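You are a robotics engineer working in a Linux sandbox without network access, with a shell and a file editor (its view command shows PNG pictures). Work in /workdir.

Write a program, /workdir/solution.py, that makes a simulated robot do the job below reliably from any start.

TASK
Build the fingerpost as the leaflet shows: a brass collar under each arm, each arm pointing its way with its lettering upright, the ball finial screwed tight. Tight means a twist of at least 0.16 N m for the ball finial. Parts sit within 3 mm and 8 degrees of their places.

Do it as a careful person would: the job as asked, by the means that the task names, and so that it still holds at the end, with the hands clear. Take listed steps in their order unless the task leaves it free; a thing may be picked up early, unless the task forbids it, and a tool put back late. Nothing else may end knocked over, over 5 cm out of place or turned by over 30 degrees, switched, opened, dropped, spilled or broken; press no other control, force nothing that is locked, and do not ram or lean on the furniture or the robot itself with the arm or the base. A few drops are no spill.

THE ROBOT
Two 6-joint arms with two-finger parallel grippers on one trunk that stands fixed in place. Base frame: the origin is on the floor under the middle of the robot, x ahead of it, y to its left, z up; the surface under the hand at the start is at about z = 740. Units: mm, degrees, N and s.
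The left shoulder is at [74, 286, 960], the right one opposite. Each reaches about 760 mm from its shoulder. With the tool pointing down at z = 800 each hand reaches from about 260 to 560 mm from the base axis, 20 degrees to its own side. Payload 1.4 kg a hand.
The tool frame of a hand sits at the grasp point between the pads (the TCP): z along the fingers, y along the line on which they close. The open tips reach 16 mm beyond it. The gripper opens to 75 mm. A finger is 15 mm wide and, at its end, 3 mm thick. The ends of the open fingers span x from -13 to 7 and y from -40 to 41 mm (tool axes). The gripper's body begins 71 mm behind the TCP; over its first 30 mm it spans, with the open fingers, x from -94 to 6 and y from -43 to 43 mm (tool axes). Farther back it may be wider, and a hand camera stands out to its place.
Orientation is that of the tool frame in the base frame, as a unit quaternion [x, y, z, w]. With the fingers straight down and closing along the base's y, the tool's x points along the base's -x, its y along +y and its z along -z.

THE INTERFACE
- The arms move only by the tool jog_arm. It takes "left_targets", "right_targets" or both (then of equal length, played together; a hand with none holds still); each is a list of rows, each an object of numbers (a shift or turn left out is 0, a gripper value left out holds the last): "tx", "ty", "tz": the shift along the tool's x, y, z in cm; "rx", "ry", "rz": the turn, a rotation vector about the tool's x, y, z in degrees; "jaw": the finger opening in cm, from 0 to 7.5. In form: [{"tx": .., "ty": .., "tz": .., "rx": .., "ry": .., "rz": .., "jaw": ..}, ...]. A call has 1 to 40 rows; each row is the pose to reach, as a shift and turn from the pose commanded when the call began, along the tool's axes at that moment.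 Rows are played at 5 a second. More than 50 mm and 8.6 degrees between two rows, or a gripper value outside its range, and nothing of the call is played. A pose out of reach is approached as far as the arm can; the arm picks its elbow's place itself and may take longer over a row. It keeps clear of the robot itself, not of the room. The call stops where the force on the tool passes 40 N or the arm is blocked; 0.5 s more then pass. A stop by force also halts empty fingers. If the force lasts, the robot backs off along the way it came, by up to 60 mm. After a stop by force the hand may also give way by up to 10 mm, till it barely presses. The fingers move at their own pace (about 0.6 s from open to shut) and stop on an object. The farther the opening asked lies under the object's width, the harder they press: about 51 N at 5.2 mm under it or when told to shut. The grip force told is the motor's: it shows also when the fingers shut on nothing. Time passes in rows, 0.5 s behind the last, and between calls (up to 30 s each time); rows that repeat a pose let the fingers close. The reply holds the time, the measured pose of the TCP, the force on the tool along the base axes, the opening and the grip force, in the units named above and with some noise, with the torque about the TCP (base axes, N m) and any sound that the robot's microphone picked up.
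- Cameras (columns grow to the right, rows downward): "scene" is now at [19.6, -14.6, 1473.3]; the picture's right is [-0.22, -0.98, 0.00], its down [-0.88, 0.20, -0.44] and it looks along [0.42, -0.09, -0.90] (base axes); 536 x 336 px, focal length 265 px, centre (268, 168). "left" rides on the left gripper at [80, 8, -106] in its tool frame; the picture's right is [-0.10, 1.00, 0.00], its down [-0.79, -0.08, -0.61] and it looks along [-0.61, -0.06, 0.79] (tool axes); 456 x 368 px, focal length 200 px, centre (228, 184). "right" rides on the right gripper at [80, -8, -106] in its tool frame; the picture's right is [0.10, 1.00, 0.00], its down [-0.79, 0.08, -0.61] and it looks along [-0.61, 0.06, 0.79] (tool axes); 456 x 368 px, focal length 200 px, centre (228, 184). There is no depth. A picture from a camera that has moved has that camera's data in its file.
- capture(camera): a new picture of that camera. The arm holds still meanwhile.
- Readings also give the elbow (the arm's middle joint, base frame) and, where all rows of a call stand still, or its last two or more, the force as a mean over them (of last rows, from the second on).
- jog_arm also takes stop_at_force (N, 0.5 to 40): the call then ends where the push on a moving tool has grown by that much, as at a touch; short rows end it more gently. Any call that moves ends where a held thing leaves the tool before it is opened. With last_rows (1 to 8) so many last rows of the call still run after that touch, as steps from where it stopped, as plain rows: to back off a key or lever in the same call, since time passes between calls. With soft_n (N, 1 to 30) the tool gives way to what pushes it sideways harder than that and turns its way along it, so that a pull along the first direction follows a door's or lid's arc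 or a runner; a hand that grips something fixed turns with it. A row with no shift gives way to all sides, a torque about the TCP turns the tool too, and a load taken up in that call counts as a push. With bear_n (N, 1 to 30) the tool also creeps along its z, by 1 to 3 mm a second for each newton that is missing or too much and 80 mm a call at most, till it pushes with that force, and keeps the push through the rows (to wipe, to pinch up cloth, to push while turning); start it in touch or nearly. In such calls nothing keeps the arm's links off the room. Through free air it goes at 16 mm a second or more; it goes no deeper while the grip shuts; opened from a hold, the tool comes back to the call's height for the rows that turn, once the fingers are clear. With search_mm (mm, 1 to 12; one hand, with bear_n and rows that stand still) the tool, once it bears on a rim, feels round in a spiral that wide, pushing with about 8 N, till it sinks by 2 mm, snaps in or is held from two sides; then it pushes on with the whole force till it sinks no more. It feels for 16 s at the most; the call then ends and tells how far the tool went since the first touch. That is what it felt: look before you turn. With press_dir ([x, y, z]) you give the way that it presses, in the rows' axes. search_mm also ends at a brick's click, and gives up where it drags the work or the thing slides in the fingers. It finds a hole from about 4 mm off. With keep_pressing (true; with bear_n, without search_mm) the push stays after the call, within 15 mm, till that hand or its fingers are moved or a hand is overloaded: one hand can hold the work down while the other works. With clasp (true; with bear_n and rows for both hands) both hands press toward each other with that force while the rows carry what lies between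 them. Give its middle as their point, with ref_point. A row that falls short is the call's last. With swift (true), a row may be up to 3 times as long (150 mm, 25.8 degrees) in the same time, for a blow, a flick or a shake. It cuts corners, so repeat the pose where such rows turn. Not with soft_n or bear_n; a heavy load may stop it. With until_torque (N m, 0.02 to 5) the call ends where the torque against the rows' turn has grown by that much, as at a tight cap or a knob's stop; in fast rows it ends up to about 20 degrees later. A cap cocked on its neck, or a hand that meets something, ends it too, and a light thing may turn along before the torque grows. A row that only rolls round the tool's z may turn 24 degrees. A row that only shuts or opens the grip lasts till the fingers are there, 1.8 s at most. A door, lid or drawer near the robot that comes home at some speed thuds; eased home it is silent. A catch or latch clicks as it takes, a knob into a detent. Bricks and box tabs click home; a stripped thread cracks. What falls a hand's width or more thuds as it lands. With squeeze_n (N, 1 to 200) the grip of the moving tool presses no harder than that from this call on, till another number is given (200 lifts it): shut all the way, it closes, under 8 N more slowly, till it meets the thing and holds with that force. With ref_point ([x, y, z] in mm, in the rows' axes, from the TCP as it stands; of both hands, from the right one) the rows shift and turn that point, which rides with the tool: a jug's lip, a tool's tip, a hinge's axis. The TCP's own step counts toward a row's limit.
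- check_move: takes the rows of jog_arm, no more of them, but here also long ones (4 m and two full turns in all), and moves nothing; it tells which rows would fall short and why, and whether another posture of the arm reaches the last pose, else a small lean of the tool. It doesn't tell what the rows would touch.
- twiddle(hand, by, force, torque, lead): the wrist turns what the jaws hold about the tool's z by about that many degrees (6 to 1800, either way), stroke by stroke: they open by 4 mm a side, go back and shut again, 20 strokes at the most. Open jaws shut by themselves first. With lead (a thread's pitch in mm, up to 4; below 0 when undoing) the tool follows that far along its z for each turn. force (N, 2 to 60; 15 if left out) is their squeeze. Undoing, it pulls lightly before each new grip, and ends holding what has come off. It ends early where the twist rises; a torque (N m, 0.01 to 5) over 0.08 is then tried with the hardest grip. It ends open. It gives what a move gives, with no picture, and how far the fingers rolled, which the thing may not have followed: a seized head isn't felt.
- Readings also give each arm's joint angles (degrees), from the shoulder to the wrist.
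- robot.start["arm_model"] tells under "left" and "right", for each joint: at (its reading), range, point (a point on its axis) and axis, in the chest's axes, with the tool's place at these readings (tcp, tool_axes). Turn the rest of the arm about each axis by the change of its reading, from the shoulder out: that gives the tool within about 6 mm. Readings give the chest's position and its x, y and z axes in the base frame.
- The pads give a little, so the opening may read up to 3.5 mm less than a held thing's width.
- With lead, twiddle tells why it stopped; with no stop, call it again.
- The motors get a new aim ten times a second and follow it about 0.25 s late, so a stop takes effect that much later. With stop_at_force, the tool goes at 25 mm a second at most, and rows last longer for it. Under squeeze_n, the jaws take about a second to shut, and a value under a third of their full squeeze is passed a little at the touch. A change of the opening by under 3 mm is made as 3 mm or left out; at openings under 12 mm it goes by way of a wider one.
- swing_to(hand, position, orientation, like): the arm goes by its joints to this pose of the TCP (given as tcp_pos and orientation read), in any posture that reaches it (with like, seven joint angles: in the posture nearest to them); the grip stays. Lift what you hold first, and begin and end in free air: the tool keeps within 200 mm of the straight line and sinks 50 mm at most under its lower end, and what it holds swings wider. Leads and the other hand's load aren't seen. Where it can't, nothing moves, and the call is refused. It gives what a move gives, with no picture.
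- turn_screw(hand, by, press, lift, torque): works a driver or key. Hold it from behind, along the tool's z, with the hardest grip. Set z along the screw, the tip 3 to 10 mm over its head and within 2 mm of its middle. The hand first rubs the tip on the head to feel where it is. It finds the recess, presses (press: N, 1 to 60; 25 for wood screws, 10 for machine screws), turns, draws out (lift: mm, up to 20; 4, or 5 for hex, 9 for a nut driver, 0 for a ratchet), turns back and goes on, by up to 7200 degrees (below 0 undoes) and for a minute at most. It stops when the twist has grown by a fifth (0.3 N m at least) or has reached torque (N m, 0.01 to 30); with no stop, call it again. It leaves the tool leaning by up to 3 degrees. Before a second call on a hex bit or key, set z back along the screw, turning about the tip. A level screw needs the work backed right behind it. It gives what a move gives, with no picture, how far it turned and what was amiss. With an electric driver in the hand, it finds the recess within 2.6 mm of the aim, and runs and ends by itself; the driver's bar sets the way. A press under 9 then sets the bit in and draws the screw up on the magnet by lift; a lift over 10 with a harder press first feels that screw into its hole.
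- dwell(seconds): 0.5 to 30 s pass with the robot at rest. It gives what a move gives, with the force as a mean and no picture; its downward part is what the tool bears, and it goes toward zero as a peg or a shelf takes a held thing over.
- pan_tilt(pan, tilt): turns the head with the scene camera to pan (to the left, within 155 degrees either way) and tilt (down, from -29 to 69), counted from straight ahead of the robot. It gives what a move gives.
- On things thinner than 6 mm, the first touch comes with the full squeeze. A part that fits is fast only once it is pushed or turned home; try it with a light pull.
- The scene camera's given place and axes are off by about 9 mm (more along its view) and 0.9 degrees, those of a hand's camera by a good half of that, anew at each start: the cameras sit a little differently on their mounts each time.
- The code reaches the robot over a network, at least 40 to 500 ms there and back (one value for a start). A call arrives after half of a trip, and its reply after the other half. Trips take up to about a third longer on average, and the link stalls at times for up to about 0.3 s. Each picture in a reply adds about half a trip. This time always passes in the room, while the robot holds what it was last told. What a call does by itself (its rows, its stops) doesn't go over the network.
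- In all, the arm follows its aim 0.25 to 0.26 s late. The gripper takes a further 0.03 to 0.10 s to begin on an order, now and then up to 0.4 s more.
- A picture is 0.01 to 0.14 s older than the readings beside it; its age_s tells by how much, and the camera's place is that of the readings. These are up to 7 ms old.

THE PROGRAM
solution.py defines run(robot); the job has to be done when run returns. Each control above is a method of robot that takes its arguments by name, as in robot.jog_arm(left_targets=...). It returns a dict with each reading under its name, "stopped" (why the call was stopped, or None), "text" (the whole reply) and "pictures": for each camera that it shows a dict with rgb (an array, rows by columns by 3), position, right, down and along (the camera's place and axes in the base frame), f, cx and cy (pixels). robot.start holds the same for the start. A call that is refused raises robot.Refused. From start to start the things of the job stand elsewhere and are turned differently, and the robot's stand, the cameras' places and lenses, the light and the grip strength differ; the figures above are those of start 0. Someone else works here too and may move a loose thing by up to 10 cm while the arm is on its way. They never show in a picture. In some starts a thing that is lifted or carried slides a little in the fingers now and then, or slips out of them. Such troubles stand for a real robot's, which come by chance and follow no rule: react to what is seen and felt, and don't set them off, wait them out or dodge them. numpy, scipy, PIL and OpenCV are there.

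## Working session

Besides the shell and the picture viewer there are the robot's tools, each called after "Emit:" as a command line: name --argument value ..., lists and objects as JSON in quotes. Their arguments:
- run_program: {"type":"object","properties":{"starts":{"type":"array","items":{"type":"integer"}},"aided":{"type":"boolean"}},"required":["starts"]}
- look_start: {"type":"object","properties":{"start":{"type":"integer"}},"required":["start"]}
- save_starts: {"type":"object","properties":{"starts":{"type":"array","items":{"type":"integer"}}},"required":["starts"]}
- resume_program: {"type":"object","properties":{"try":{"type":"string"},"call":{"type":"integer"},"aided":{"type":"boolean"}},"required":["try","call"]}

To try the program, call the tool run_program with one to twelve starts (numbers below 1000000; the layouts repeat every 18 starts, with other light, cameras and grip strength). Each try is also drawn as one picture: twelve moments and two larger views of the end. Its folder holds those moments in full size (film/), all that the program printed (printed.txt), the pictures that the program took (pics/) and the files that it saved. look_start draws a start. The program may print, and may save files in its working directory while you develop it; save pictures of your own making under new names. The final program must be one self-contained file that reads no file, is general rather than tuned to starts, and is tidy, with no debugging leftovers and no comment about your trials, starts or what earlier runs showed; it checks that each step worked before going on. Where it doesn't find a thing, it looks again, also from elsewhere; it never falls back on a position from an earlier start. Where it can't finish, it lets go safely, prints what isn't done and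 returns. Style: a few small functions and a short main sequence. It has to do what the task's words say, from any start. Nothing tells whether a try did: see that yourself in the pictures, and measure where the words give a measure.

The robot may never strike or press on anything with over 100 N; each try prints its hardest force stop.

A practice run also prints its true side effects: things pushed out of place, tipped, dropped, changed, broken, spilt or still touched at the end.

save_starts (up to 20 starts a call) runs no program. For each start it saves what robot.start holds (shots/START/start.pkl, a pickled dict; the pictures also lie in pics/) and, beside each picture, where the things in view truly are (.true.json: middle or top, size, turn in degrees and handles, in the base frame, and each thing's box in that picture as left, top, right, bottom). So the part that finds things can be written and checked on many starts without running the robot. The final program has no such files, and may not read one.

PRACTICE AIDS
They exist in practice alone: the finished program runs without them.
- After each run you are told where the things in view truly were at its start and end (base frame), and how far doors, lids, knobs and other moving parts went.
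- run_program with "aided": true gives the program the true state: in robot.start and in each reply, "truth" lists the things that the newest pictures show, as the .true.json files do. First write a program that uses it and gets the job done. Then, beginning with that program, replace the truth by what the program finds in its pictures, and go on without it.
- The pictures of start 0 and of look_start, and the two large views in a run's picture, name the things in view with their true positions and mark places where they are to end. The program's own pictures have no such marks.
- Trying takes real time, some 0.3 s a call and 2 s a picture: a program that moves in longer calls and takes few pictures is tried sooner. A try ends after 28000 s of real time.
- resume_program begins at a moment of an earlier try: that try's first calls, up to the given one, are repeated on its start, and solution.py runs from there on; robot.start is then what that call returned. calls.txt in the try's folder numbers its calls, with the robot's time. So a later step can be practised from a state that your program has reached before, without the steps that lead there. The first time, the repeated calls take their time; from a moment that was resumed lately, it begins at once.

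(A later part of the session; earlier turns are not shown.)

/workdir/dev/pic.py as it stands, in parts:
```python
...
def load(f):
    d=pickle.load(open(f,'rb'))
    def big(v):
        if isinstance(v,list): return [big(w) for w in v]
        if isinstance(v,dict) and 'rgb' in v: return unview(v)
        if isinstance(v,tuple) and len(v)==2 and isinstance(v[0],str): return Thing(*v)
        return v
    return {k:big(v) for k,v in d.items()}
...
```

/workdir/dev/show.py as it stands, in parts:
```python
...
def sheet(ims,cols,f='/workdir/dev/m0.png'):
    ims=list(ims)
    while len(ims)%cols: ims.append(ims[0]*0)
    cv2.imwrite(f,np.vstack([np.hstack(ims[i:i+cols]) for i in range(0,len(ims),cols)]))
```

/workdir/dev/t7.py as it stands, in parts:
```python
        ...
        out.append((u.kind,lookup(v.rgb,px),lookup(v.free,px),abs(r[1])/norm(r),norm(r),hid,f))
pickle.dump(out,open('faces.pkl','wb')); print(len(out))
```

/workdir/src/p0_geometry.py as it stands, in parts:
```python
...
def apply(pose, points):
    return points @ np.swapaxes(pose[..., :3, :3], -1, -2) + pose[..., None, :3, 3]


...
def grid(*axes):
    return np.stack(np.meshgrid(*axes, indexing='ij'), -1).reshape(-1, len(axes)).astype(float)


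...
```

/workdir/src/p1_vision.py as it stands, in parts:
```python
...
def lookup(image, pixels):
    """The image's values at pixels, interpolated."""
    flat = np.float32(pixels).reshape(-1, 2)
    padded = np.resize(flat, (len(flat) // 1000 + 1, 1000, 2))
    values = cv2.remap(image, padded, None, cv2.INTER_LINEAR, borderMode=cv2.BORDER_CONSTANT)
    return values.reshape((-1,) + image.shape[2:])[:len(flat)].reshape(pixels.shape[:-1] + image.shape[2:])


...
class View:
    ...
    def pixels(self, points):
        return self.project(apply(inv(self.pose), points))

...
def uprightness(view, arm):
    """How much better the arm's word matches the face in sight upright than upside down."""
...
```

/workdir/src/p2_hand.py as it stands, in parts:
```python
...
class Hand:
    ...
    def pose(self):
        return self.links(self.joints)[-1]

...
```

```bash
cd /workdir; cat src/p4_calibrate.py src/p5_plan.py
```

```text
from p3_bench import *
# ---------------------------------------------------------------- calibration

def fingertips(views):
    """The pixels of the open fingers' tips: the highest that stay dark while the hand moves."""
    shades = np.percentile([view.rgb.mean(2) / np.median(view.rgb[:130]) for view in views], 80, axis=0)
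    tips = []
    for left in (130, 228):
        patch = shades[120:200, left:left + 100]
        dark = patch < (np.percentile(patch, 4) + np.median(patch[:25])) / 2
        _, labels, stats, _ = cv2.connectedComponentsWithStats(np.uint8(dark))
        rows, columns = np.nonzero(labels == 1 + stats[1:, cv2.CC_STAT_AREA].argmax())
        tips.append((left + columns[rows == rows.min()].mean(), 120 + rows.min()))
    return np.array(tips)


def solve_errors(hand, sightings, foot, spread):
    """Finds the readings' errors and the foot's place from (joints, view, foot as seen); tells if they agree."""
    joints, views, seen = zip(*sightings)
    start, tips, values = foot.pose, fingertips(views), np.zeros(24)
    spreads = np.append(ERROR_SPREAD, [spread, spread, 0.01, 0.01, 0.01, spread / 4])

    def misfits(values):
        hand.correct(values[:18])
        foot.pose = nudged(start, values[18:])
        for view, pose in zip(views, hand.camera(np.array(joints))):
            view.pose = pose
        fixed = views[0].pixels(apply(hand.links(joints[0])[-1], grid([6.5], (-39, 39), [15])))
        return np.append(edge_misfits(views, matches, foot.pose), fixed - tips)

    first_matches = [edge_matches(view, part, (), 3) for view, part in zip(views, seen)]
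    matches = first_matches
    for scales in ((30, 15, 8, 4, 2), (2, 1.5), (1.5, 1.5)):
        worth = np.concatenate([match[3] * 12 / (len(match[3]) + 40) for match in matches] + [[2] * 4])
        values = solve(misfits, worth, values, spreads, scales)
        misfits(values)
        matches = [edge_matches(view, foot, (), 3) for view in views]
    worst = max(np.median(abs(edge_misfits([view], [match], foot.pose))) for view, match in zip(views, first_matches))
    dbg('calibrated', hand.name, 'worst %.2f' % worst, 'chi %.1f' % norm(values / spreads), hand.error, error=foot)  # dev
    return worst < 2.5 and norm(values / spreads) < 6.5


def varied(joints, count):
    """The indices of postures that differ much from each other, in the order of the wrist's roll."""
    chosen = [RANDOM.integers(len(joints))]
    while len(chosen) < count:
        chosen.append(norm((joints[:, None] - joints[chosen]) * (2, 1, 1, 1, 1, 0.7), axis=2).min(1).argmax())
    return sorted(set(chosen), key=lambda index: joints[index, 5])


def calibrate(bench, hand, foot, spread):
    """Looks at the foot from many postures to learn where the hand and its camera truly are."""
    sightings = []
    bench.park(bench.other(hand))
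    poses, _ = bench.vantages(hand, foot.middle, leaning(HEADINGS, range(-10, 41, 10)),
                              [(30, 0, 120), (60, 0, 110), (50, 0, 180)], bench.things(hand))
    joints = hand.joints_for(poses)
    easy = (joints[:, 2] > 38) & (hand.strain(poses) < 0.3) & (abs(joints[:, 5]) < 85)
    if easy.sum() < 8:
        raise Trouble('no places to look at the foot from')
    for index in varied(joints[easy], 8):
        hand.travel(poses[easy][index], bench.things(hand))
        view = hand.look()
        guesses = nudged(foot.pose, RANDOM.normal(0, 1, (1500, 6)) * [20, 20, 8, 0, 0, 4])
        seen = Thing('foot', likeliest(view, 'foot', guesses, np.array([5, 5, 5, 1.5, 1.5, 2]))[1])
        share = fit([view], seen, [10, 10, 10, 5, 5, 5], reaches=(6, 4, 3, 2, 2))
        dbg('cal', hand.joints, round(share, 2), step_to(foot.pose, seen.pose))  # dev
        if share > 0.5:
            sightings.append((hand.joints, view, seen))
    save('cal', views=[s[1] for s in sightings], joints=[s[0] for s in sightings], seen=[s[2] for s in sightings], mount=hand.mount, foot=foot)  # dev
    hand.calibrated = len(sightings) > 4 and solve_errors(hand, sightings, foot, spread)
    if not hand.calibrated:
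        hand.correct(np.zeros(18))
        raise Trouble('the pictures of the foot do not agree')
    plates = sum(likeness(view, 'foot', foot.pose @ twins('foot')) for _, view, _ in sightings)
    foot.pose = foot.pose @ twins('foot')[np.argmax(plates)]


def get_bearings(bench):
    """Calibrates both hands and the head on the foot, and finds all the parts."""
    bench.fixed = []
    bench.survey()
    foot = bench.loose[0]
    for hand, spread in zip(bench.hands, (15, 2)):
        calibrate(bench, hand, foot, spread)
    bench.head_error += at(foot.pose) - at(bench.spot(bench.overview(), 'foot').pose)
    dbg('head error', bench.head_error)  # dev
    if norm(bench.head_error) > 50:
        bench.head_error = np.zeros(3)
        raise Trouble('the foot has moved')
    bench.fixed = []
    bench.survey()
from p4_calibrate import *
# ---------------------------------------------------------------- choosing grips

SPARE, LIFT = 22, 45  # the opening beyond a part's width; the height of the way down to it


class Grips:
    """The ways to hold a part: tool poses in its frame, openings, and the costs of taking and of fitting it so."""

    def __init__(self, kind):
        around, sides = np.arange(-180, 180, 5), range(0, 360, 90)
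        blade, across = grid((45, 75, 100), [0], [0]), leaning((0, 180), around)
        families = {  # width, points held, turns, depth of the point between the fingers, fit for building
            'foot': [(38, 33 * Z, leaning(sides, range(0, 41, 5)), 5, True)],
            'post': [(12, -place * Z, leaning(sides, around), depth, place == 135)
                     for place in (135, 95) for depth in (6, 12)],
            'collar': [(26, 0 * Z, leaning(HEADINGS, around), 13.5, True)],
            'finial': [(32, 0 * Z, leaning(HEADINGS, around), 6, True)],
        }.get(kind, [(24, 0 * Z, across, 6, True), (12, blade, across, 6, False),
                     (26, blade, turn(X, 90) @ across, 7, False)])
        rows = [(pad, depth, width + SPARE, building) for width, points, turns, depth, building in families
                for pad in products(frame(points), turns)]
        self.pads, self.depths, self.openings, building = map(np.array, zip(*rows))
        self.kind, self.poses = kind, self.pads @ frame(-X - np.outer(self.depths, Z))
        self.taking = np.where(self.fitting(self.poses, self.openings), 0, np.inf)
        lean = np.degrees(np.arccos(np.clip(-self.poses[:, 2, 2], -1, 1)))
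        best = {'post': 72, 'foot': 20}.get(kind, 30)
        suits = building & (self.poses[:, 2, 0] <= 0.01) & (abs(lean - best) < 21)
        self.building = np.where(suits, self.taking + ((lean - best) / 15) ** 2, np.inf)

    def fitting(self, poses, openings):
        """Which grips keep the hand clear of the part itself."""
        return clearance(poses, hand_spheres(openings.max()), [Thing(self.kind, np.eye(4))]) > 5

    def add_awkward(self, hands, pose, efforts_at, count=40000):
        """Adds grips askew, at the very tips or with little play, for a part that can't be taken otherwise."""
        index = RANDOM.choice(np.flatnonzero((pose @ self.poses)[:, 2, 2] < -0.45), count)
        turns = RANDOM.normal(0, 1, (count, 3)) * (20, 4, 20)
        tools = pose @ self.pads[index] @ frame(rotation=turns) @ frame(-X - 13.5 * Z)
        hopeful = np.isfinite([hand.strain(tools) for hand in hands]).any(0) & (headroom(tools, hand_spheres(30)) > -8)
        if not hopeful.any():
            return
        hopeful = RANDOM.choice(np.flatnonzero(hopeful), count)
        index, turns = index[hopeful], turns[hopeful] + RANDOM.normal(0, 1, (count, 3)) * (3, 1, 3)
        depths, narrow = RANDOM.uniform(self.depths[index], 13.5), RANDOM.integers(0, 2, count)
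        heights = RANDOM.uniform(0, 5 if self.kind in ARMS else 2, count)
        tools = raised(pose @ self.pads[index] @ frame(rotation=turns) @ frame(-X - np.outer(depths, Z)), heights)
        skews = (norm(turns[:, ::2], axis=1) / 14) ** 2 * (self.kind != 'finial')
        costs = skews + (depths - self.depths[index]) ** 2 / 25 + heights / 4 + 2 * narrow
        openings, poses = self.openings[index] - 10 * narrow, inv(pose) @ tools
        totals = costs + efforts_at(tools, openings).min(0)
        best = np.argsort(totals)[:min(250, np.isfinite(totals).sum())]
        best = best[self.fitting(poses[best], openings[best])] if len(best) else best
        self.poses, self.openings = np.vstack([self.poses, poses[best]]), np.append(self.openings, openings[best])
        self.taking, self.building = np.append(self.taking, costs[best]), np.append(self.building, best + np.inf)


def efforts(bench, tools, openings, things, level=TABLE, rise=LIFT):
    """For each hand and tool pose, the cost of gripping there after coming down by `rise`."""
    costs = np.full((2, len(tools)), np.inf)
    for opening in np.unique(openings):
        narrow, wide = hand_spheres(opening - 12), hand_spheres(opening)
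        tips, body = np.vstack([narrow[narrow[:, 3] < 5], wide[wide[:, 3] < 5]]), wide[wide[:, 3] >= 5]
        above = np.flatnonzero((openings == opening) & (tools[:, 2, 2] < 0))
        above = above[headroom(tools[above], body) > level - TABLE + 5]
        above = above[headroom(tools[above], tips) > level - TABLE - 0.5]
        for number, hand in enumerate(bench.hands if len(above) else ()):
            way = np.array([tools[above], raised(tools[above], rise), drawn_back(tools[above], rise)])
            strain = hand.strain(way).max(0)
            index, strain = above[np.isfinite(strain)], strain[np.isfinite(strain)]
            if len(index):
                links = hand.links(hand.joints_for(tools[index]))
                wider = np.min([clearance(tools[index], body, things), arm_gaps(links, things, 5),
                                clearance(drawn_back(tools[index], rise), body, things),
                                2 * (headroom(tools[index], body) + TABLE - level)], 0)
                gaps = np.minimum(clearance(tools[index], tips, things), wider / 2 - 1)
                costs[number, index] = np.where(gaps > 0.5, strain + 5 * np.exp(-abs(gaps) / 3), np.inf)
    return costs


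def resting_places(bench, thing, count=40):
    """Some poses in which a part could be put down on the bare table."""
    stances = LYING[thing.kind][:1 if thing.kind == 'collar' or thing.kind in ARMS and thing.pose[2, 2] > 0.7 else 2]
    near, far = bench.room
    places = [place for place in grid(np.arange(near[0] + 70, 580, 20), np.arange(near[1], far[1], 20), [TABLE])
              if bench.level(place) == TABLE]
    poses = []
    for rotation, height in stances:
        stance = frame(height * Z, rotation)
        centred = frame(-Thing(thing.kind, stance).middle * (1, 1, 0)) @ stance
        some = frame(places, np.outer(RANDOM.uniform(0, 360, len(places)), Z)) @ centred
        spheres = part_spheres(thing.kind, np.eye(4))
        spread = apply(some, spheres[:, :3])[..., :2]
        room = np.minimum(clearance(some, spheres, bench.things(but=thing)),
                          np.minimum(spread - near, far - spread).min((1, 2)) + 15)
        poses += [some[i] for i in np.argsort(RANDOM.uniform(0, 20, len(some)) - room)[:count] if room[i] > 15]
    return poses


def plan(bench, thing, goals, rise):
    """The next move on a part's way to a goal: hand, grip, opening, target, and whether that is the goal.

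    Where no grip suits both ends, the way leads by resting places on the table.
    """
    grips, things = Grips(thing.kind), bench.things(but=thing)

    def efforts_here(tools, openings):
        return efforts(bench, tools, openings, things, bench.level(thing.middle))

    def costs_at(poses, extra, rise=LIFT):
        costs, usable = np.full((len(poses), 2, len(extra)), np.inf), np.isfinite(extra)
        for cost, pose in zip(costs, poses):
            tools = pose @ grips.poses[usable]
            cost[:, usable] = extra[usable] + efforts(bench, tools, grips.openings[usable], things, rise=rise)
        return costs

    whim = bench.retrying * RANDOM.normal(0, 0.7, 3)  # after a trouble, another grip may do better
    grips.taking = grips.taking + abs(grips.poses[:, :3, 2] @ whim)
    taking = grips.taking + efforts_here(thing.pose @ grips.poses, grips.openings)
    if taking.min() > 2 or thing.kind == 'finial' and thing.pose[2, 2] < 0.7:
        grips.add_awkward(bench.hands, thing.pose, efforts_here)
        taking = grips.taking + efforts_here(thing.pose @ grips.poses, grips.openings)
    targets, costs = list(goals), costs_at(goals, grips.building, rise)
    if np.min(taking + costs) > 7:
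        rests = resting_places(bench, thing)
        staging, onward = costs_at(rests, grips.taking / 10), costs.min(0)
        for _ in range(2):
            via_rests = staging + (5 + (staging + onward).min((1, 2)))[:, None, None]
            onward = np.minimum(onward, via_rests.min(0))
        far = norm(at(np.array(rests)) - at(thing.pose), axis=1) / 300
        targets, costs = targets + rests, np.concatenate([costs, via_rests + far[:, None, None]])
    if not np.isfinite(np.min(taking + costs)):
        raise Trouble(f'no way to take the {thing.kind} part')
    target, hand, grip = np.unravel_index(np.argmin(taking + costs), costs.shape)
    dbg('plan', thing.kind, 'hand', hand, 'cost %.1f' % np.min(taking + costs), 'take %.1f/%.1f' % (taking[hand, grip], grips.taking[grip]), 'w', grips.openings[grip], 'final' if target < len(goals) else 'stage', at(targets[target]), 'q', bench.hands[hand].joints_for(thing.pose @ grips.poses[grip]).round(), bench.hands[hand].joints_for(targets[target] @ grips.poses[grip]).round())  # dev
    return bench.hands[hand], grips.poses[grip], grips.openings[grip], targets[target], target < len(goals)
```

```bash
cd /workdir; cat src/p6_steps.py src/p7_main.py
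```

```text
from p5_plan import *
# ---------------------------------------------------------------- taking and putting down

def approach(bench, hand, thing, grip, opening):
    """Brings the open fingers round a part, after a last look from just above it."""
    bench.park(bench.other(hand))
    hand.travel(drawn_back(thing.pose @ grip, LIFT), bench.things(hand))
    hand.release = opening
    hand.jaw(opening)
    hand.settle(drawn_back(thing.pose @ grip, LIFT - 10), 3)
    seen, view = Thing(thing.kind, thing.pose), hand.look()
    share = measure([view], seen, [3.5, 3.5, 1, 0.5, 0.5, 2], bench.built, at(thing.pose @ grip))
    dbg('pregrasp', thing.kind, round(share, 2), 'like %.2f' % likeness(view, thing.kind, seen.pose[None])[0], step_to(thing.pose, seen.pose), error=seen, view=view)  # dev
    if share < 0.5:
        raise Trouble(f'the {thing.kind} part is not where it was')
    thing.pose = seen.pose
    hand.settle(drawn_back(thing.pose @ grip, 20), 1.5)
    hand.settle(thing.pose @ grip, 1, 3)
    dbg('  grip', step_to(hand.pose, thing.pose @ grip), hand.force)  # dev
    if norm(at(hand.pose) - at(thing.pose @ grip)) > 9:
        raise Trouble(f'the fingers do not get round the {thing.kind} part')


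def pick(bench, hand, thing, grip, opening):
    approach(bench, hand, thing, grip, opening)
    hand.jaw(0)
    if hand.opening < 6:
        raise Trouble(f'the fingers missed the {thing.kind} part')
    bench.loose.remove(thing)
    hand.held, hand.source = Thing(thing.kind, inv(grip)), thing.pose
    hand.settle(raised(hand.pose, LIFT), 8, 3)
    dbg('  lifted', hand.opening, hand.force)  # dev


def inspect(hand):
    """Measures how the part lies in the fingers."""
    view, seen = hand.look(), Thing(hand.held.kind, hand.held.pose)
    view.pose = inv(hand.pose) @ view.pose
    share = measure([view], seen, [2, 1, 2, 0.7, 5, 0.7], pivot=8 * Z)
    dbg('  inspect', round(share, 2), step_to(hand.held.pose, seen.pose))  # dev
    if share > 0.4:
        hand.held = seen


def let_go(hand):
    """Opens the fingers and draws them back."""
    hand.held = None
    hand.jaw(hand.release)
    hand.release = None
    hand.move(hand.pose @ frame(-50 * Z))


def put(bench, hand, target):
    """Sets the held part down on the table."""
    hand.travel(hand.holding_at(raised(target, LIFT)), bench.things(hand))
    if hand.held.kind == 'finial' or target[2, 0] > 0.7:
        inspect(hand)
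    hand.settle(hand.holding_at(raised(target, 10)), 2, 3)
    hand.move(hand.holding_at(raised(target, -4)), 4)
    dbg('  put', step_to(hand.load.pose, target), hand.force)  # dev
    bench.loose.append(Thing(hand.held.kind, target))
    let_go(hand)


def take(bench, kind, goals, rise=LIFT):
    """Takes a part with a grip that suits one of the goals; gives the hand and that goal."""
    for _ in range(5):
        thing = bench.find(kind)
        hand, grip, opening, target, is_goal = plan(bench, thing, goals, rise)
        pick(bench, hand, thing, grip, opening)
        if is_goal:
            return hand, target
        put(bench, hand, target)
    raise Trouble(f'the {kind} part does not come to lie within reach')


# ---------------------------------------------------------------- fitting parts together

HOVER, GUIDED = 22, 50  # how far above its socket a part is measured, and how far down the post it is led


def side_views(bench, hand, point):
    """Two pictures of the point under the held part, about at right angles; the other hand helps."""
    watcher, views = bench.other(hand), []
    turns = products(leaning(HEADINGS, range(35, 86, 10)), turn(Z, (-90, 0, 90)))
    lowered = [Thing(thing.kind, raised(thing.pose, -30)) for thing in (Thing('hand', hand.pose), hand.load)]
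    poses, strain = bench.vantages(watcher, point, turns, grid([55], [0], (55, 90, 130, 180)),
                                   bench.things(watcher) + lowered)
    rays = point - at(poses @ watcher.mount)
    ways, slopes = np.radians(yaw_of(rays)), -rays[:, 2] / norm(rays, axis=1)
    eyes, own_eye, screens = point - rays, at(hand.pose @ hand.mount), [Thing('hand', hand.pose), hand.load]
    around = point + grid((-14, 14), (-14, 14), (-10, 10))
    tips = apply(inv(poses @ watcher.mount), 2 * hand.load.middle[None] - at(hand.load.pose))[:, 0]
    costs = (strain + norm(rays, axis=1) / 80 + 10 * (slopes - 0.4) ** 2
             + 4 * np.mean([hidden(eyes, spot, screens) for spot in around], 0)
             + 3 * np.any(abs(tips[:, :2]) > (0.95, 0.78) * tips[:, 2:], axis=1))
    if hand.held.kind == 'post' or hidden(point - grid([0], [0], (0, 10, 20)), own_eye, [hand.load]).mean() > 0.5:
        pairs = costs + costs[:, None] + 6 * np.cos(ways - ways[:, None]) ** 2
        chosen = np.unravel_index(pairs.argmin(), pairs.shape)
    else:
        chosen = [np.argmin(costs + 6 * np.cos(ways - np.radians(yaw_of(point - own_eye))) ** 2)]
    for index in chosen:
        watcher.travel(poses[index], bench.things(watcher))
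        views.append(watcher.look())
    dbg('  views', *[(round(np.degrees(ways[i])), round(norm(rays[i])), round(float(costs[i]), 1)) for i in chosen], 'own', yaw_of(point - at(hand.pose @ hand.mount)).round())  # dev
    return views if len(views) == 2 else views + [hand.look()]


def align(bench, hand, base, point):
    """Measures the held part against the base, whose socket is at the point; gives the correction."""
    views, part, above = side_views(bench, hand, point), hand.load, frame(point + HOVER * Z)
    part.riders = [Solid(None, apply(inv(hand.held.pose), solid.corners)) for solid in fingers(hand.opening) + [BODY]]
    save('align', views=views, part=part, base=base, point=point, built=bench.built, tool=hand.pose)  # dev
    others = [thing for thing in bench.built if thing is not base]
    for view in views:
        seen = Thing(base.kind, base.pose)
        share = measure([view], seen, [3.5, 3.5, 2, 0.7, 0.7, 3], others + [part], point)
        dbg('  base', base.kind, round(share, 2), step_to(frame(point), seen.pose @ inv(base.pose) @ frame(point)))  # dev
        if share < 0.35:
            raise Trouble(f'the {base.kind} part is not where it was')
        view.pose = frame(point - apply(seen.pose @ inv(base.pose), point[None])[0]) @ view.pose
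    share = measure(views, part, [4, 4, 3, 2.5, 2.5, 2.5], bench.built, at(above))
    step = step_to(above, part.pose @ inv(hand.load.pose) @ above)
    dbg('  part', part.kind, round(share, 2), step, rel=(part, base))  # dev
    if share < 0.35:
        raise Trouble(f'the {part.kind} part is not seen in the fingers')
    hand.held.pose = inv(hand.pose) @ part.pose
    return step


def wiggle(depth, radius):
    """Steps that press down by the depth while circling and rocking a little."""
    phases = np.linspace(0, 4 * np.pi, 13)[1:]
    east, north = np.sin(phases / 4) * [np.cos(phases), np.sin(phases)]
    return np.c_[radius * east, radius * north, -np.minimum(2 * phases, depth), 0 * east, 0 * east, 3 * north]


def enter(bench, hand, base, socket, rim):
    """Lowers the held part until it has sunk past the pose in which it would rest on the socket's rim."""
    kind = hand.held.kind
    hover = 12 if kind == 'finial' else HOVER  # a finial that has caught lifts the post with it
    hand.travel(hand.holding_at(raised(rim, HOVER + 8)), bench.things(hand))
    presses = 0
    for attempt in range(7):
        hand.settle(hand.holding_at(raised(rim, hover)), 1.5, 3)
        step = align(bench, hand, base, socket)
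        if attempt < 2 and max(norm(step[:3]) / 7, norm(step[3:]) / 4) > 1:
            continue
        aim = hand.holding_at(nudged(rim, RANDOM.normal(0, 0.3 * presses, 6) * (1, 1, 0, 0, 0, 2)))
        for height in (17, 13, 10, 7, 4, 2, 0):
            if height < hover:
                hand.move(raised(aim, height))
        dbg('  at rim', step_to(rim, hand.load.pose), hand.force)  # dev
        hand.source = None if kind == 'finial' else hand.source
        hand.trace(nudged(hand.pose, wiggle(10, min(2 + presses, 4)), socket))
        dbg('  pressed', step_to(rim, hand.load.pose), hand.force)  # dev
        if at(rim)[2] - at(hand.load.pose)[2] > (1.8 - 0.4 * presses if kind == 'finial' else 4):
            hand.source = None
            return bench.park(bench.other(hand))
        presses, bench.retrying = presses + 1, True
        hover = 9 if kind == 'post' else hover
        hand.trace(raised(hand.pose, np.linspace(0, hover + 4, 4)[1:]))
    raise Trouble(f'the {kind} part does not go on')


def fit_on(bench, part):
    """Takes a part, enters it at its socket and leads it toward its seat; gives the hand."""
    index, height = {'post': (0, BOSS), 'finial': (-1, POST_TOP + STUD)}.get(part.kind, (1, POST_TOP))
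    base, socket = bench.built[index], at(bench.built[0].pose) + height * Z
    rim = raised(part.pose, socket[2] - corners_of(part.kind)[:, 2].min() - at(part.pose)[2])
    depth = min(at(rim)[2] - at(part.pose)[2], GUIDED)
    hand, goal = take(bench, part.kind, raised(rim, -depth) @ twins(part.kind), depth + HOVER + 8)
    enter(bench, hand, base, socket, raised(goal, depth))
    if part.kind != 'finial':
        hand.move(hand.holding_at(goal), 6)
        dbg('  lowered', step_to(goal, hand.load.pose), hand.force)  # dev
    return hand


def sits(bench, part):
    """Tells by looks from the side whether the part is on the fingerpost, in its place."""
    for hand in sorted(bench.hands, key=lambda hand: norm(at(hand.pose) - at(part.pose))):
        seen, view = Thing(part.kind, part.pose), bench.look_at(hand, at(part.pose), 70, 50)
        share = measure([view], seen, [2.5, 2.5, 3, 0.7, 0.7, 3], bench.built)
        looks = 0.25 if part.kind == 'post' else likeness(view, part.kind, seen.pose[None])[0]
        dbg('  seat', part.kind, round(share, 2), round(looks, 2), step_to(part.pose, seen.pose), error=seen, view=view)  # dev
        if share + looks > 0.85:
            return True
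    return False


# ---------------------------------------------------------------- screwing the finial on

STROKE, PITCH, PLAY = 105, 1, 3.5  # a stroke's turn, the thread's pitch, the post's turn either way in the foot
SQUEEZE = 23  # the fingers then slip on the ball at about twice the twist asked for


def clockwise(pose, ball, angle):
    return nudged(pose, np.outer(np.linspace(0, -angle, 15), (0, 0, 0, 0, 0, 1)), ball)


def easiest_arc(hand, ball):
    """The tool's poses along the easiest stroke round the ball."""
    starts = products(frame(ball), leaning(HEADINGS, (30, 35, 40)), frame(-X - 6 * Z))
    arcs = clockwise(starts[:, None], ball, STROKE)
    return arcs[np.argmin(hand.strain(arcs).max(1) - starts[:, 2, 0])]


def stroke(hand, arc, grip=True):
    """Goes back to the arc's start with open fingers, grips and turns; gives the twist at its end."""
    hand.jaw(hand.release)
    hand.trace(arc[np.argmin(norm(step_to(hand.pose, arc)[:, 3:], axis=1))::-1])
    hand.settle(arc[0], 1.5, 3)
    if grip:
        hand.jaw(0, SQUEEZE)
        if hand.opening < 24:
            raise Trouble('the finial is not on the stud')
    hand.trace(arc[1:])
    dbg('  stroke', hand.opening, hand.moment.round(2).tolist(), hand.force, step_to(arc[-1], hand.pose))  # dev
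    return hand.moment[2]


def screw(hand, ball, seat):
    """Turns the finial down until, in two strokes running, its twist is well over what the job asks."""
    arc = easiest_arc(hand, ball)
    twists = [stroke(hand, arc, grip=False)]
    for count in range(1, 36):
        sunk = np.clip(ball[2] - seat[2], 0, count * PITCH * STROKE / 360)
        twists.append(stroke(hand, raised(arc, -sunk)))
        if count > 1 and min(twists[-2:]) > np.median(twists[:-2]) + 0.2:
            return
    raise Trouble('the finial does not get tight')


def ease_back(bench, hand, finial):
    """Turns the post back from the end of its play, with a grip too light to undo the finial."""
    seen = Thing('finial', finial.pose)
    hand.jaw(hand.release)
    hand.trace(clockwise(hand.pose, at(seen.pose), -20)[7::7])
    share = measure([hand.look()], seen, [3, 3, 1, 0.3, 0.3, 0.3], bench.built)
    dbg('  ease', round(share, 2), step_to(finial.pose, seen.pose), error=seen)  # dev
    if share > 0.5:
        hand.settle(frame(at(seen.pose) - at(hand.pose @ frame(X + 6 * Z))) @ hand.pose, 0.7, 3)
        hand.jaw(0, SQUEEZE / 2)
        hand.trace(clockwise(hand.pose, at(seen.pose), -PLAY)[7::7])
from p6_steps import *
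# ---------------------------------------------------------------- the steps of the leaflet

def place_foot(bench):
    """Sets the foot where both hands reach the top of the post, unless it stands so already."""
    bench.loose, bench.built, bench.due = bench.built + bench.loose, [], []
    foot = next(thing for thing in bench.loose if thing.kind == 'foot')
    ideal = np.array([max(385, bench.room[0][0] + 60), 0, TABLE])
    places = frame(ideal + grid(range(0, 41, 10), range(-80, 81, 10), [0]))
    room = clearance(places, part_spheres('foot', np.eye(4)) + (0, 0, 0, 20), bench.things(but=foot))
    goals = places[np.argmax(np.minimum(room, 15) - norm(at(places) - ideal, axis=1) / 3)] @ twins('foot')
    if norm(step_to(foot.pose, goals), axis=1).min() > 12:
        put(bench, *take(bench, 'foot', goals))
    foot = bench.find('foot')
    if norm(step_to(foot.pose, goals), axis=1).min() > 20:
        raise Trouble('the foot is not where it was put')
    bench.loose.remove(foot)
    bench.built.append(foot)


def add_part(bench, kind, height, way=0):
    """Fits the post, a collar or an arm; after a trouble it may have slid to its place already."""
    if not (bench.retrying and bench.built and sits(bench, bench.expect(kind, height, way))):
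        if kind == 'post':
            place_foot(bench)
        part = bench.expect(kind, height, way)
        let_go(fit_on(bench, part))
        if not sits(bench, part):
            raise Trouble(f'the {kind} part is not in its place')
    bench.count_in()


def add_finial(bench):
    finial = bench.expect('finial', POST_TOP + 26.5)
    if bench.retrying and sits(bench, finial):
        hand, seen = bench.right, Thing('finial', raised(finial.pose, 3))
        approach(bench, hand, seen, inv(seen.pose) @ easiest_arc(hand, at(seen.pose))[0], 32 + SPARE)
        ball = at(seen.pose)
    else:
        hand = fit_on(bench, finial)
        ball = at(hand.load.pose)
        rest = (yaw_of(hand.pose[:3, 2]) - yaw_of(easiest_arc(hand, ball)[-1, :3, 2]) + 180) % 360 - 180
        hand.trace(clockwise(hand.pose, ball, np.clip(rest, 10, STROKE)))
        hand.held = None
    screw(hand, ball, at(finial.pose))
    ease_back(bench, hand, finial)
    let_go(hand)
    if not sits(bench, finial):
        raise Trouble('the finial is not in its place')
    bench.count_in()


def leaflet():
    """The steps in their order: a name, a function and its arguments."""
    steps = [('find the parts', get_bearings), ('fit the post', add_part, 'post', POST_TOP)]
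    for tier, (colour, way) in enumerate(ARMS.items()):
        steps += [(f'fit the collar under the {colour} arm', add_part, 'collar', BOSS + TIER * tier + 6),
                  (f'fit the {colour} arm', add_part, colour, BOSS + TIER * tier + 25, way)]
    return steps + [('screw the finial tight', add_finial), ('move the hands clear', Bench.park)]


# ---------------------------------------------------------------- the main sequence

def free_hands(bench):
    """After a trouble: a part still in the fingers goes back to where it lay, and the hands back off."""
    for hand in sorted(bench.hands, key=lambda hand: bool(hand.held)):
        if hand.held:
            hand.jaw(0)
        if hand.held and hand.opening > 6 and hand.source is not None:
            bench.park(bench.other(hand))
            if hand.gaps(hand.joints[None], bench.things(hand))[0] < 15:
                hand.settle(raised(hand.pose, 30), 5, 3)
            put(bench, hand, hand.source)
        elif hand.release:
            let_go(hand)


def insist(bench, name, step, *arguments):
    """Does a step; after a trouble it looks at everything anew and tries again. Tells whether it is done."""
    for attempt in range(6):
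        bench.retrying = attempt > 0
        try:
            if bench.retrying:
                free_hands(bench)
                if bench.built:
                    bench.follow_foot()
                bench.survey()
            step(bench, *arguments)
            return True
        except Trouble as trouble:
            dbg('TROUBLE', name, trouble)  # dev
            print(f'{name}: {trouble}')
    return False


def withdraw(bench):
    """Lets go of what is still held and moves the hands clear, as far as that can be done."""
    for action in (free_hands, free_hands, Bench.park):
        try:
            action(bench)
        except Trouble as trouble:
            print(f'while withdrawing: {trouble}')


def run(robot):
    bench, steps = Bench(robot), leaflet()
    bench, steps = dev_start(bench, steps)  # dev
    while steps and insist(bench, *steps[0]):
        steps.pop(0)
        checkpoint(bench, len(steps))  # dev
    if steps:
        withdraw(bench)
        print('Not done:', ', '.join(step[0] for step in steps))
    else:
        print('The fingerpost is built.')
```

```bash
cd /workdir; cat dev/harness.py dev/t15.py dev/show.py dev/pic.py dev/build.py; ls runs/036_start3/d | head -50; grep -n "read \|TROUBLE" runs/036_start3/log.txt runs/036_start17/log.txt
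```

```text
"""dev only: truth comparison, logging, checkpoints"""
import builtins,time,os,copy
from truth import *
def out(*a):
    with open('log.txt','a') as f: print(*a,file=f)
class Spy:
    def __init__(s,robot): s._r=robot; s.start=robot.start; s.Refused=robot.Refused; s.n=0; s.t=0; s.truth=[]; s.last=None; s.was={}; s.pics=[]
    def moved(s):
        for t in s.raw:
            n=t['name']; c=np.array(t['centre'],float)
            if 'collar' in n and 'tray' not in n or t.get('size') is None: continue
            now=(c,t['yaw'],t['tilt']); o=s.was.get(n)
            if o is None: s.was[n]=now
            elif c[2]<775 and o[0][2]<775 and (norm(c-o[0])>4 or 'tray' in n and abs(o[1]-t['yaw'])>1.5): out('      [%d] MOVED %s'%(s.n,n),o,'->',now); s.was[n]=now
            elif c[2]>=775 or o[0][2]>=775: s.was[n]=now
    def __getattr__(s,k):
        f=getattr(s._r,k)
        def g(**a):
            r=f(**a); s.n+=1; s.t=r.get('time',s.t)
            if 'truth' in r and k=='capture': T=r['truth']; s.raw=T if isinstance(T,list) else T['things']; s.truth=things_of(s.raw); s.moved()
            if k=='capture': s.pics.append((s.n,a['camera'],r['pictures'][a['camera']]))
            else:
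                s.last=r
                x=[l for l in r['text'].split('\n') if l and not l.startswith(('stops so far','left_','right_','left joints','right joints','time','chest','head'))]
                if x and not (k=='check_move' and 'short' not in r['text']): out('      [%d] %s'%(s.n,' | '.join(x)[:200]))
            del s.pics[:-3]
            return r
        return g
SPY=[None]; OFF=[np.zeros(3)]; SAVED=[0]
def true_of(t):
    c=[u for u in SPY[0].truth if u.kind==t.kind]
    return min(c,key=lambda u:norm(u.middle-t.middle)) if c else None
def err(t):
    u=true_of(t)
    if u is None: return ''
    d=t.middle-u.middle; ax=2 if t.kind in('post','finial') else 0
    a=np.degrees(np.arccos(np.clip(t.pose[:3,ax]@u.pose[:3,ax],-1,1)))
    return 'ERR %s'%(d-OFF[0])+('' if t.kind in('collar','finial','tray') else ' %.1f'%a)
def save(tag,**k):
    for v in k.values():
        for w in (v if isinstance(v,list) else [v]):
            if hasattr(w,'shades'): w.shades={}; w.__dict__.pop('edges',None)
    def small(v):
        if isinstance(v,list): return [small(w) for w in v]
        if hasattr(v,'shades'): w=copy.copy(v); w.rgb=np.float16(v.rgb); w.neutral=(np.dstack([-np.diff(np.log(v.rgb+.05)),np.log(v.rgb+.05).max(2)])-v.tints)[0,0]; w.tints=None; w.free=np.uint8(v.free); return w.__dict__
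        if hasattr(v,'kind'): return (v.kind,v.pose)
        return v
    os.makedirs('d',exist_ok=True); SAVED[0]+=1
    pickle.dump({a:small(b) for a,b in dict(k,truth=SPY[0].truth).items()},open('d/%04d_%s.pkl'%(SPY[0].n,tag),'wb'))
def dbg(*a,error=None,view=None,rel=None):
    if rel and true_of(rel[0]) and true_of(rel[1]): a=a+('REL',(rel[0].middle-rel[1].middle)-(true_of(rel[0]).middle-true_of(rel[1]).middle),'true',(at(true_of(rel[0]).pose)-at(true_of(rel[1]).pose)))
    if a[0]=='calibrated' and a[1]=='right' and true_of(error): OFF[0]=error.middle-true_of(error).middle; a=a+('OFF',OFF[0])
    out('%4d %4.0fs'%(SPY[0].n,SPY[0].t),*a,err(error) if error is not None else '')
    if view is not None: save(a[0].strip(),view=view,thing=error)
builtins.dbg=dbg; builtins.save=save
def checkpoint(bench,tag):
    r=bench.robot; bench.robot=None
    for h in bench.hands: h.robot=None
    pickle.dump((bench,r.start,OFF[0],r.n),open('cp_%s.pkl'%tag,'wb')); bench.robot=r
    for h in bench.hands: h.robot=r
    dbg('CHECKPOINT',tag,'cpu %.0f'%time.process_time())
def restore(robot,f):
    bench,st,OFF[0],n=pickle.load(open(f,'rb')); r=SPY[0]=Spy(robot); r.start=st; r.n=n; bench.robot=r
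    rep=r.dwell(seconds=.5)
    for h in bench.hands: h.robot=r; h.note(rep)
    return bench
def spy(robot): SPY[0]=Spy(robot); return SPY[0]

RESUME=[None]
def dev_start(bench,steps):
    if RESUME[0]:
        f,n=RESUME[0]; return restore(bench.robot,'/workdir/runs/%s/cp_%s.pkl'%(f,n)),steps[len(steps)-n:]
    bench.robot=spy(bench.robot)
    for h in bench.hands: h.robot=bench.robot
    return bench,steps
builtins.dev_start=dev_start; builtins.checkpoint=checkpoint
def run(robot):
    import p7_main
    if RESUME[0]: robot.start=pickle.load(open('/workdir/runs/%s/cp_%s.pkl'%RESUME[0],'rb'))[1]
    p7_main.run(robot)
from pic import *
import sys
ims=[]
for f in sys.argv[1:]:
    d=load('/workdir/runs/'+f); t=d['thing']
    ims.append(cv2.resize(draw(d['view'],[t],2,gam=.6),None,fx=.7,fy=.7,interpolation=cv2.INTER_AREA))
sheet(ims,2)
from truth import *
from p1_vision import *
def draw(view,things,s=2,col=(0,255,0),im=None,gam=.7):
    if im is None: im=cv2.resize((255*np.clip(view.rgb[...,::-1]*(0.6+0.4*view.free[...,None]),0,1)**gam).astype('u1'),None,fx=s,fy=s,interpolation=cv2.INTER_CUBIC)
    for t in things:
        P=edge_matches(view,t,[],2)[0]
        for x,y in (view.pixels(apply(t.pose,P))+.5)*s-.5: cv2.circle(im,(int(round(x)),int(round(y))),0 if s<4 else 1,col,-1)
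    return im
def crop(view,things,r=45,s=4,centre=None,text='',**k):
    im=draw(view,things,s,**k); c=view.pixels((at(things[0].pose) if centre is None else centre)[None])[0]
    im=cv2.getRectSubPix(im,(2*r*s,2*r*s),tuple(float(v) for v in np.clip((c+.5)*s,0,2000))); cv2.putText(im,text,(2,12),0,.45,(0,255,255),1); return im
def sheet(ims,cols,f='/workdir/dev/m0.png'):
    ims=list(ims)
    while len(ims)%cols: ims.append(ims[0]*0)
    cv2.imwrite(f,np.vstack([np.hstack(ims[i:i+cols]) for i in range(0,len(ims),cols)]))
from show import *
from p2_hand import camera_pose
def loadpic(f):
    j=json.load(open(f.replace('.png','.json'))); j=dict(j); j['rgb']=cv2.imread(f)[...,::-1].copy(); return j
def picview(f):
    p=loadpic(f); cam=f.split('_')[-1][:-4]; import os
    return View(p,camera_pose(p),loadpic(os.path.dirname(f)+'/000_%s.png'%cam))
def unview(d):
    v=View.__new__(View); v.__dict__.update(d); v.rgb=np.float32(v.rgb); v.free=np.float32(v.free); v.tints=tints(v.rgb)-v.neutral; v.shades={}; return v
def load(f):
    d=pickle.load(open(f,'rb'))
    def big(v):
        if isinstance(v,list): return [big(w) for w in v]
        if isinstance(v,dict) and 'rgb' in v: return unview(v)
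        if isinstance(v,tuple) and len(v)==2 and isinstance(v[0],str): return Thing(*v)
        return v
    return {k:big(v) for k,v in d.items()}
def cpload(run,tag):
    import p3_bench
    b,st,off,n=pickle.load(open('/workdir/runs/%s/cp_%s.pkl'%(run,tag),'rb')); b.start=st; b.off=off; return b
def calview(b,f,opening=75):
    p=loadpic(f); h=b.hands[int('left' in f)]; h.read_pose=camera_pose(p)@inv(h.mount)
    v=View(p,h.camera(h.joints),b.start['pictures'][h.name]); v.cover(fingers(opening)+[BODY],h.pose,3); return v
def captures(run):
    R='/workdir/runs/%s/'%run
    n=[int(l.split()[0]) for l in open(R+'calls.txt') if 'capture' in l]
    f=sorted((x for x in glob.glob(R+'pics/*.png') if '/000_' not in x),key=lambda x:int(x.split('/')[-1].split('_')[0]))
    return dict(zip(n,f)),len(n),len(f)
import glob,re
out=[]
for f in sorted(glob.glob('/workdir/src/p[0-9]_*.py')):
    L=[l for l in open(f).read().rstrip('\n').split('\n') if not l.endswith('# dev') and not re.match(r'from p\d_',l)]
    out.append('\n'.join(L))
open('/workdir/dev/final.py','w').write('\n\n\n'.join(out)+'\n')
0020_cal.pkl
0039_cal.pkl
0050_pregrasp.pkl
0073_confirm.pkl
0081_pregrasp.pkl
0093_align.pkl
0101_align.pkl
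0115_seat.pkl
0119_confirm.pkl
0124_pregrasp.pkl
0139_align.pkl
0153_seat.pkl
0158_confirm.pkl
0160_read.pkl
0164_pregrasp.pkl
0176_align.pkl
0190_seat.pkl
0195_confirm.pkl
0199_pregrasp.pkl
0213_align.pkl
0227_seat.pkl
0232_confirm.pkl
0234_read.pkl
0236_read.pkl
0241_follow foot.pkl
0247_seat.pkl
0252_seat.pkl
0258_confirm.pkl
0260_read.pkl
0262_read.pkl
0268_follow foot.pkl
0275_seat.pkl
0280_seat.pkl
0286_confirm.pkl
0288_read.pkl
0290_read.pkl
0295_follow foot.pkl
0300_seat.pkl
0304_seat.pkl
0311_confirm.pkl
0313_read.pkl
0315_read.pkl
0321_follow foot.pkl
0327_seat.pkl
0330_seat.pkl
0335_confirm.pkl
0337_read.pkl
0339_read.pkl
0345_follow foot.pkl
0351_seat.pkl
runs/036_start3/log.txt:117: 160  305s   read blue 0.8 0.34 ERR [-0.7 -1.1  0.4] 0.2
runs/036_start3/log.txt:163: 234  447s   read yellow 0.85 0.02 ERR [-1.6  0.9  0.6] 0.1
runs/036_start3/log.txt:164: 236  453s   read yellow 0.8 0.00 ERR [-2.  -1.   0.4] 0.2
runs/036_start3/log.txt:165: 236  453s TROUBLE fit the yellow arm the lettering of the yellow arm cannot be read 
runs/036_start3/log.txt:185: 260  528s   read yellow 0.88 0.04 ERR [-2.2  1.6  1. ] 0.2
runs/036_start3/log.txt:186: 262  533s   read yellow 0.89 -0.01 ERR [-2.6  0.8  0.4] 0.2
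runs/036_start3/log.txt:187: 262  533s TROUBLE fit the yellow arm the lettering of the yellow arm cannot be read 
runs/036_start3/log.txt:209: 288  615s   read yellow 0.9 0.02 ERR [-1.4  0.6  0.2] 0.3
runs/036_start3/log.txt:210: 290  621s   read yellow 0.76 0.07 ERR [-2.  -0.6 -0.2] 0.3
runs/036_start3/log.txt:211: 290  621s TROUBLE fit the yellow arm the lettering of the yellow arm cannot be read 
runs/036_start3/log.txt:233: 313  685s   read yellow 0.86 0.03 ERR [-1.8  1.   0.6] 0.1
runs/036_start3/log.txt:234: 315  691s   read yellow 0.79 -0.01 ERR [-1.9 -1.   1. ] 0.2
runs/036_start3/log.txt:235: 315  691s TROUBLE fit the yellow arm the lettering of the yellow arm cannot be read 
runs/036_start3/log.txt:253: 337  755s   read yellow 0.86 0.02 ERR [-1.5  1.2  0.6] 0.2
runs/036_start3/log.txt:254: 339  760s   read yellow 0.82 0.02 ERR [-1.9 -0.7  0.4] 0.3
runs/036_start3/log.txt:255: 339  760s TROUBLE fit the yellow arm the lettering of the yellow arm cannot be read 
runs/036_start3/log.txt:275: 364  836s   read yellow 0.91 0.03 ERR [-1.7  0.9  0. ] 0.3
runs/036_start3/log.txt:276: 366  840s   read yellow 0.9 -0.11 ERR [-6.3  0.4 -0. ] 0.1
runs/036_start3/log.txt:277: 366  840s TROUBLE fit the yellow arm the lettering of the yellow arm cannot be read 
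runs/036_start17/log.txt:91: 111  229s TROUBLE fit the collar under the blue arm the collar part is not where it was 
runs/036_start17/log.txt:136: 172  398s   read blue 0.92 0.40 ERR [ 0.3 -0.4  0.4] 0.4
runs/036_start17/log.txt:185: 256  571s   read yellow 0.96 0.31 ERR [-0.2  0.8  1. ] 0.4
runs/036_start17/log.txt:249: 365  816s   read green 0.94 0.35 ERR [-0.1 -1.8  0.7] 0.6
runs/036_start17/log.txt:262: 397  905s   read green 0.94 0.34 ERR [-1.  -1.5  0.3] 1.2
runs/036_start17/log.txt:306: 474 1076s   read red 0.97 0.50 ERR [ 0.3 -0.2  0.5] 0.5
runs/036_start17/log.txt:347: 551 1230s   read white 0.91 0.14 ERR [ 0.5 -0.1  0.3] 0.4
runs/036_start17/log.txt:348: 553 1237s   read white 0.89 0.11 ERR [-1.1 -0.3 -0.3] 0.5
runs/036_start17/log.txt:349: 553 1237s TROUBLE fit the white arm the lettering of the white arm cannot be read 
runs/036_start17/log.txt:360: 573 1296s   read white 0.94 0.11 ERR [-0.  -1.   0.2] 0.5
runs/036_start17/log.txt:361: 575 1303s   read white 0.9 0.10 ERR [-0.7  0.8  0. ] 0.3
runs/036_start17/log.txt:362: 575 1303s TROUBLE fit the white arm the lettering of the white arm cannot be read 
runs/036_start17/log.txt:371: 596 1364s   read white 0.9 0.13 ERR [0.2 0.7 0.4] 0.2
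runs/036_start17/log.txt:372: 598 1370s   read white 0.98 0.02 ERR [-0.5  0.6  1.2] 0.3
runs/036_start17/log.txt:373: 598 1370s TROUBLE fit the white arm the lettering of the white arm cannot be read 
runs/036_start17/log.txt:383: 619 1436s   read white 0.93 0.14 ERR [ 0.8 -0.5  0.1] 0.5
runs/036_start17/log.txt:384: 621 1444s   read white 0.94 0.12 ERR [-0.9  1.2  0.1] 0.3
runs/036_start17/log.txt:385: 621 1444s TROUBLE fit the white arm the lettering of the white arm cannot be read 
runs/036_start17/log.txt:396: 642 1507s   read white 0.93 0.13 ERR [0.4 0.1 0.5] 0.4
runs/036_start17/log.txt:397: 644 1512s   read white 0.98 -0.01 ERR [-0.6  0.8  0.8] 0.1
runs/036_start17/log.txt:398: 644 1512s TROUBLE fit the white arm the lettering of the white arm cannot be read 
runs/036_start17/log.txt:409: 665 1580s   read white 0.94 0.13 ERR [ 0.3 -0.8  0.5] 0.3
runs/036_start17/log.txt:410: 667 1585s   read white 0.98 -0.03 ERR [-1.   0.6  1.2] 0.1
runs/036_start17/log.txt:411: 667 1585s TROUBLE fit the white arm the lettering of the white arm cannot be read 
```

```bash
cd /workdir/dev; export OMP_NUM_THREADS=1; ls ../runs/036_start17/d | grep read; python t15.py 036_start3/d/0234_read.pkl 036_start3/d/0236_read.pkl 036_start17/d/0551_read.pkl 036_start17/d/0553_read.pkl
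```

```text
0172_read.pkl
0256_read.pkl
0365_read.pkl
0397_read.pkl
0474_read.pkl
0551_read.pkl
0553_read.pkl
0573_read.pkl
0575_read.pkl
0596_read.pkl
0598_read.pkl
0619_read.pkl
0621_read.pkl
0642_read.pkl
0644_read.pkl
0665_read.pkl
0667_read.pkl
```

View /workdir/dev/m0.png

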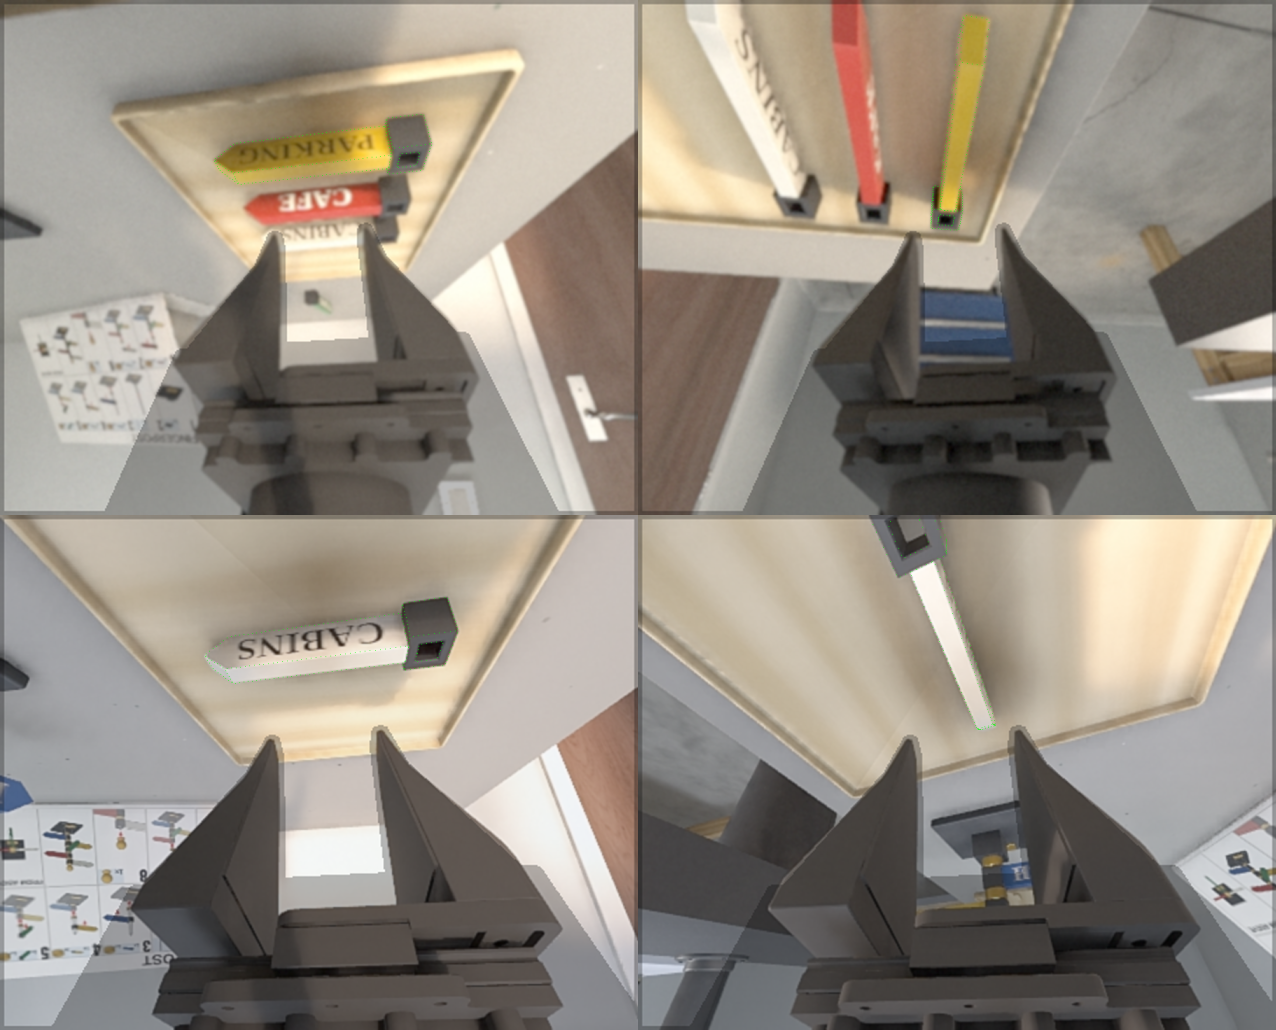

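```bash
cd /workdir/dev; export OMP_NUM_THREADS=1; cat > t20.py <<'E'
from pic import *
import pickle
rows=[]
for f in sorted(glob.glob('/workdir/runs/0*/d/*_read.pkl')):
    try: d=load(f)
    except Exception as e: print(f,e); continue
    v,t=d['view'],d['thing']
    side=np.sign(at(inv(t.pose)@v.pose)[1]); eye=at(inv(t.pose)@v.pose)-(67,0,0)
    pts=grid(np.arange(13,-13.1,-.5),[6*side],67-side*np.arange(-60,60.1,.5))[:,::-1]
    face=lookup(v.rgb,v.pixels(apply(t.pose,pts))).reshape(53,-1,3)
    rows.append(dict(f=f,kind=t.kind,face=face,side=side,cos=abs(eye[1])/norm(eye),dist=norm(eye),up=t.pose[2,2],u=uprightness(v,t)))
pickle.dump(rows,open('faces.pkl','wb')); print(len(rows))
seen=set(); ims=[]
for r in rows:
    k=(int(r['f'].split('start')[1].split('/')[0])%18,r['kind'])
    if k in seen or r['cos']<.3: continue
    seen.add(k); im=(255*np.clip(r['face'][...,::-1],0,1)).astype('u1').copy()
    im=np.vstack([np.zeros((12,241,3),'u1'),im]); cv2.putText(im,'%d c%.2f u%.2f s%d'%(k[0],r['cos'],r['u'],r['side']),(2,10),0,.35,(255,255,255),1); ims.append((k,im))
sheet([i for k,i in sorted(ims,key=lambda x:x[0])],5)
E
python t20.py
```

```text
123
```

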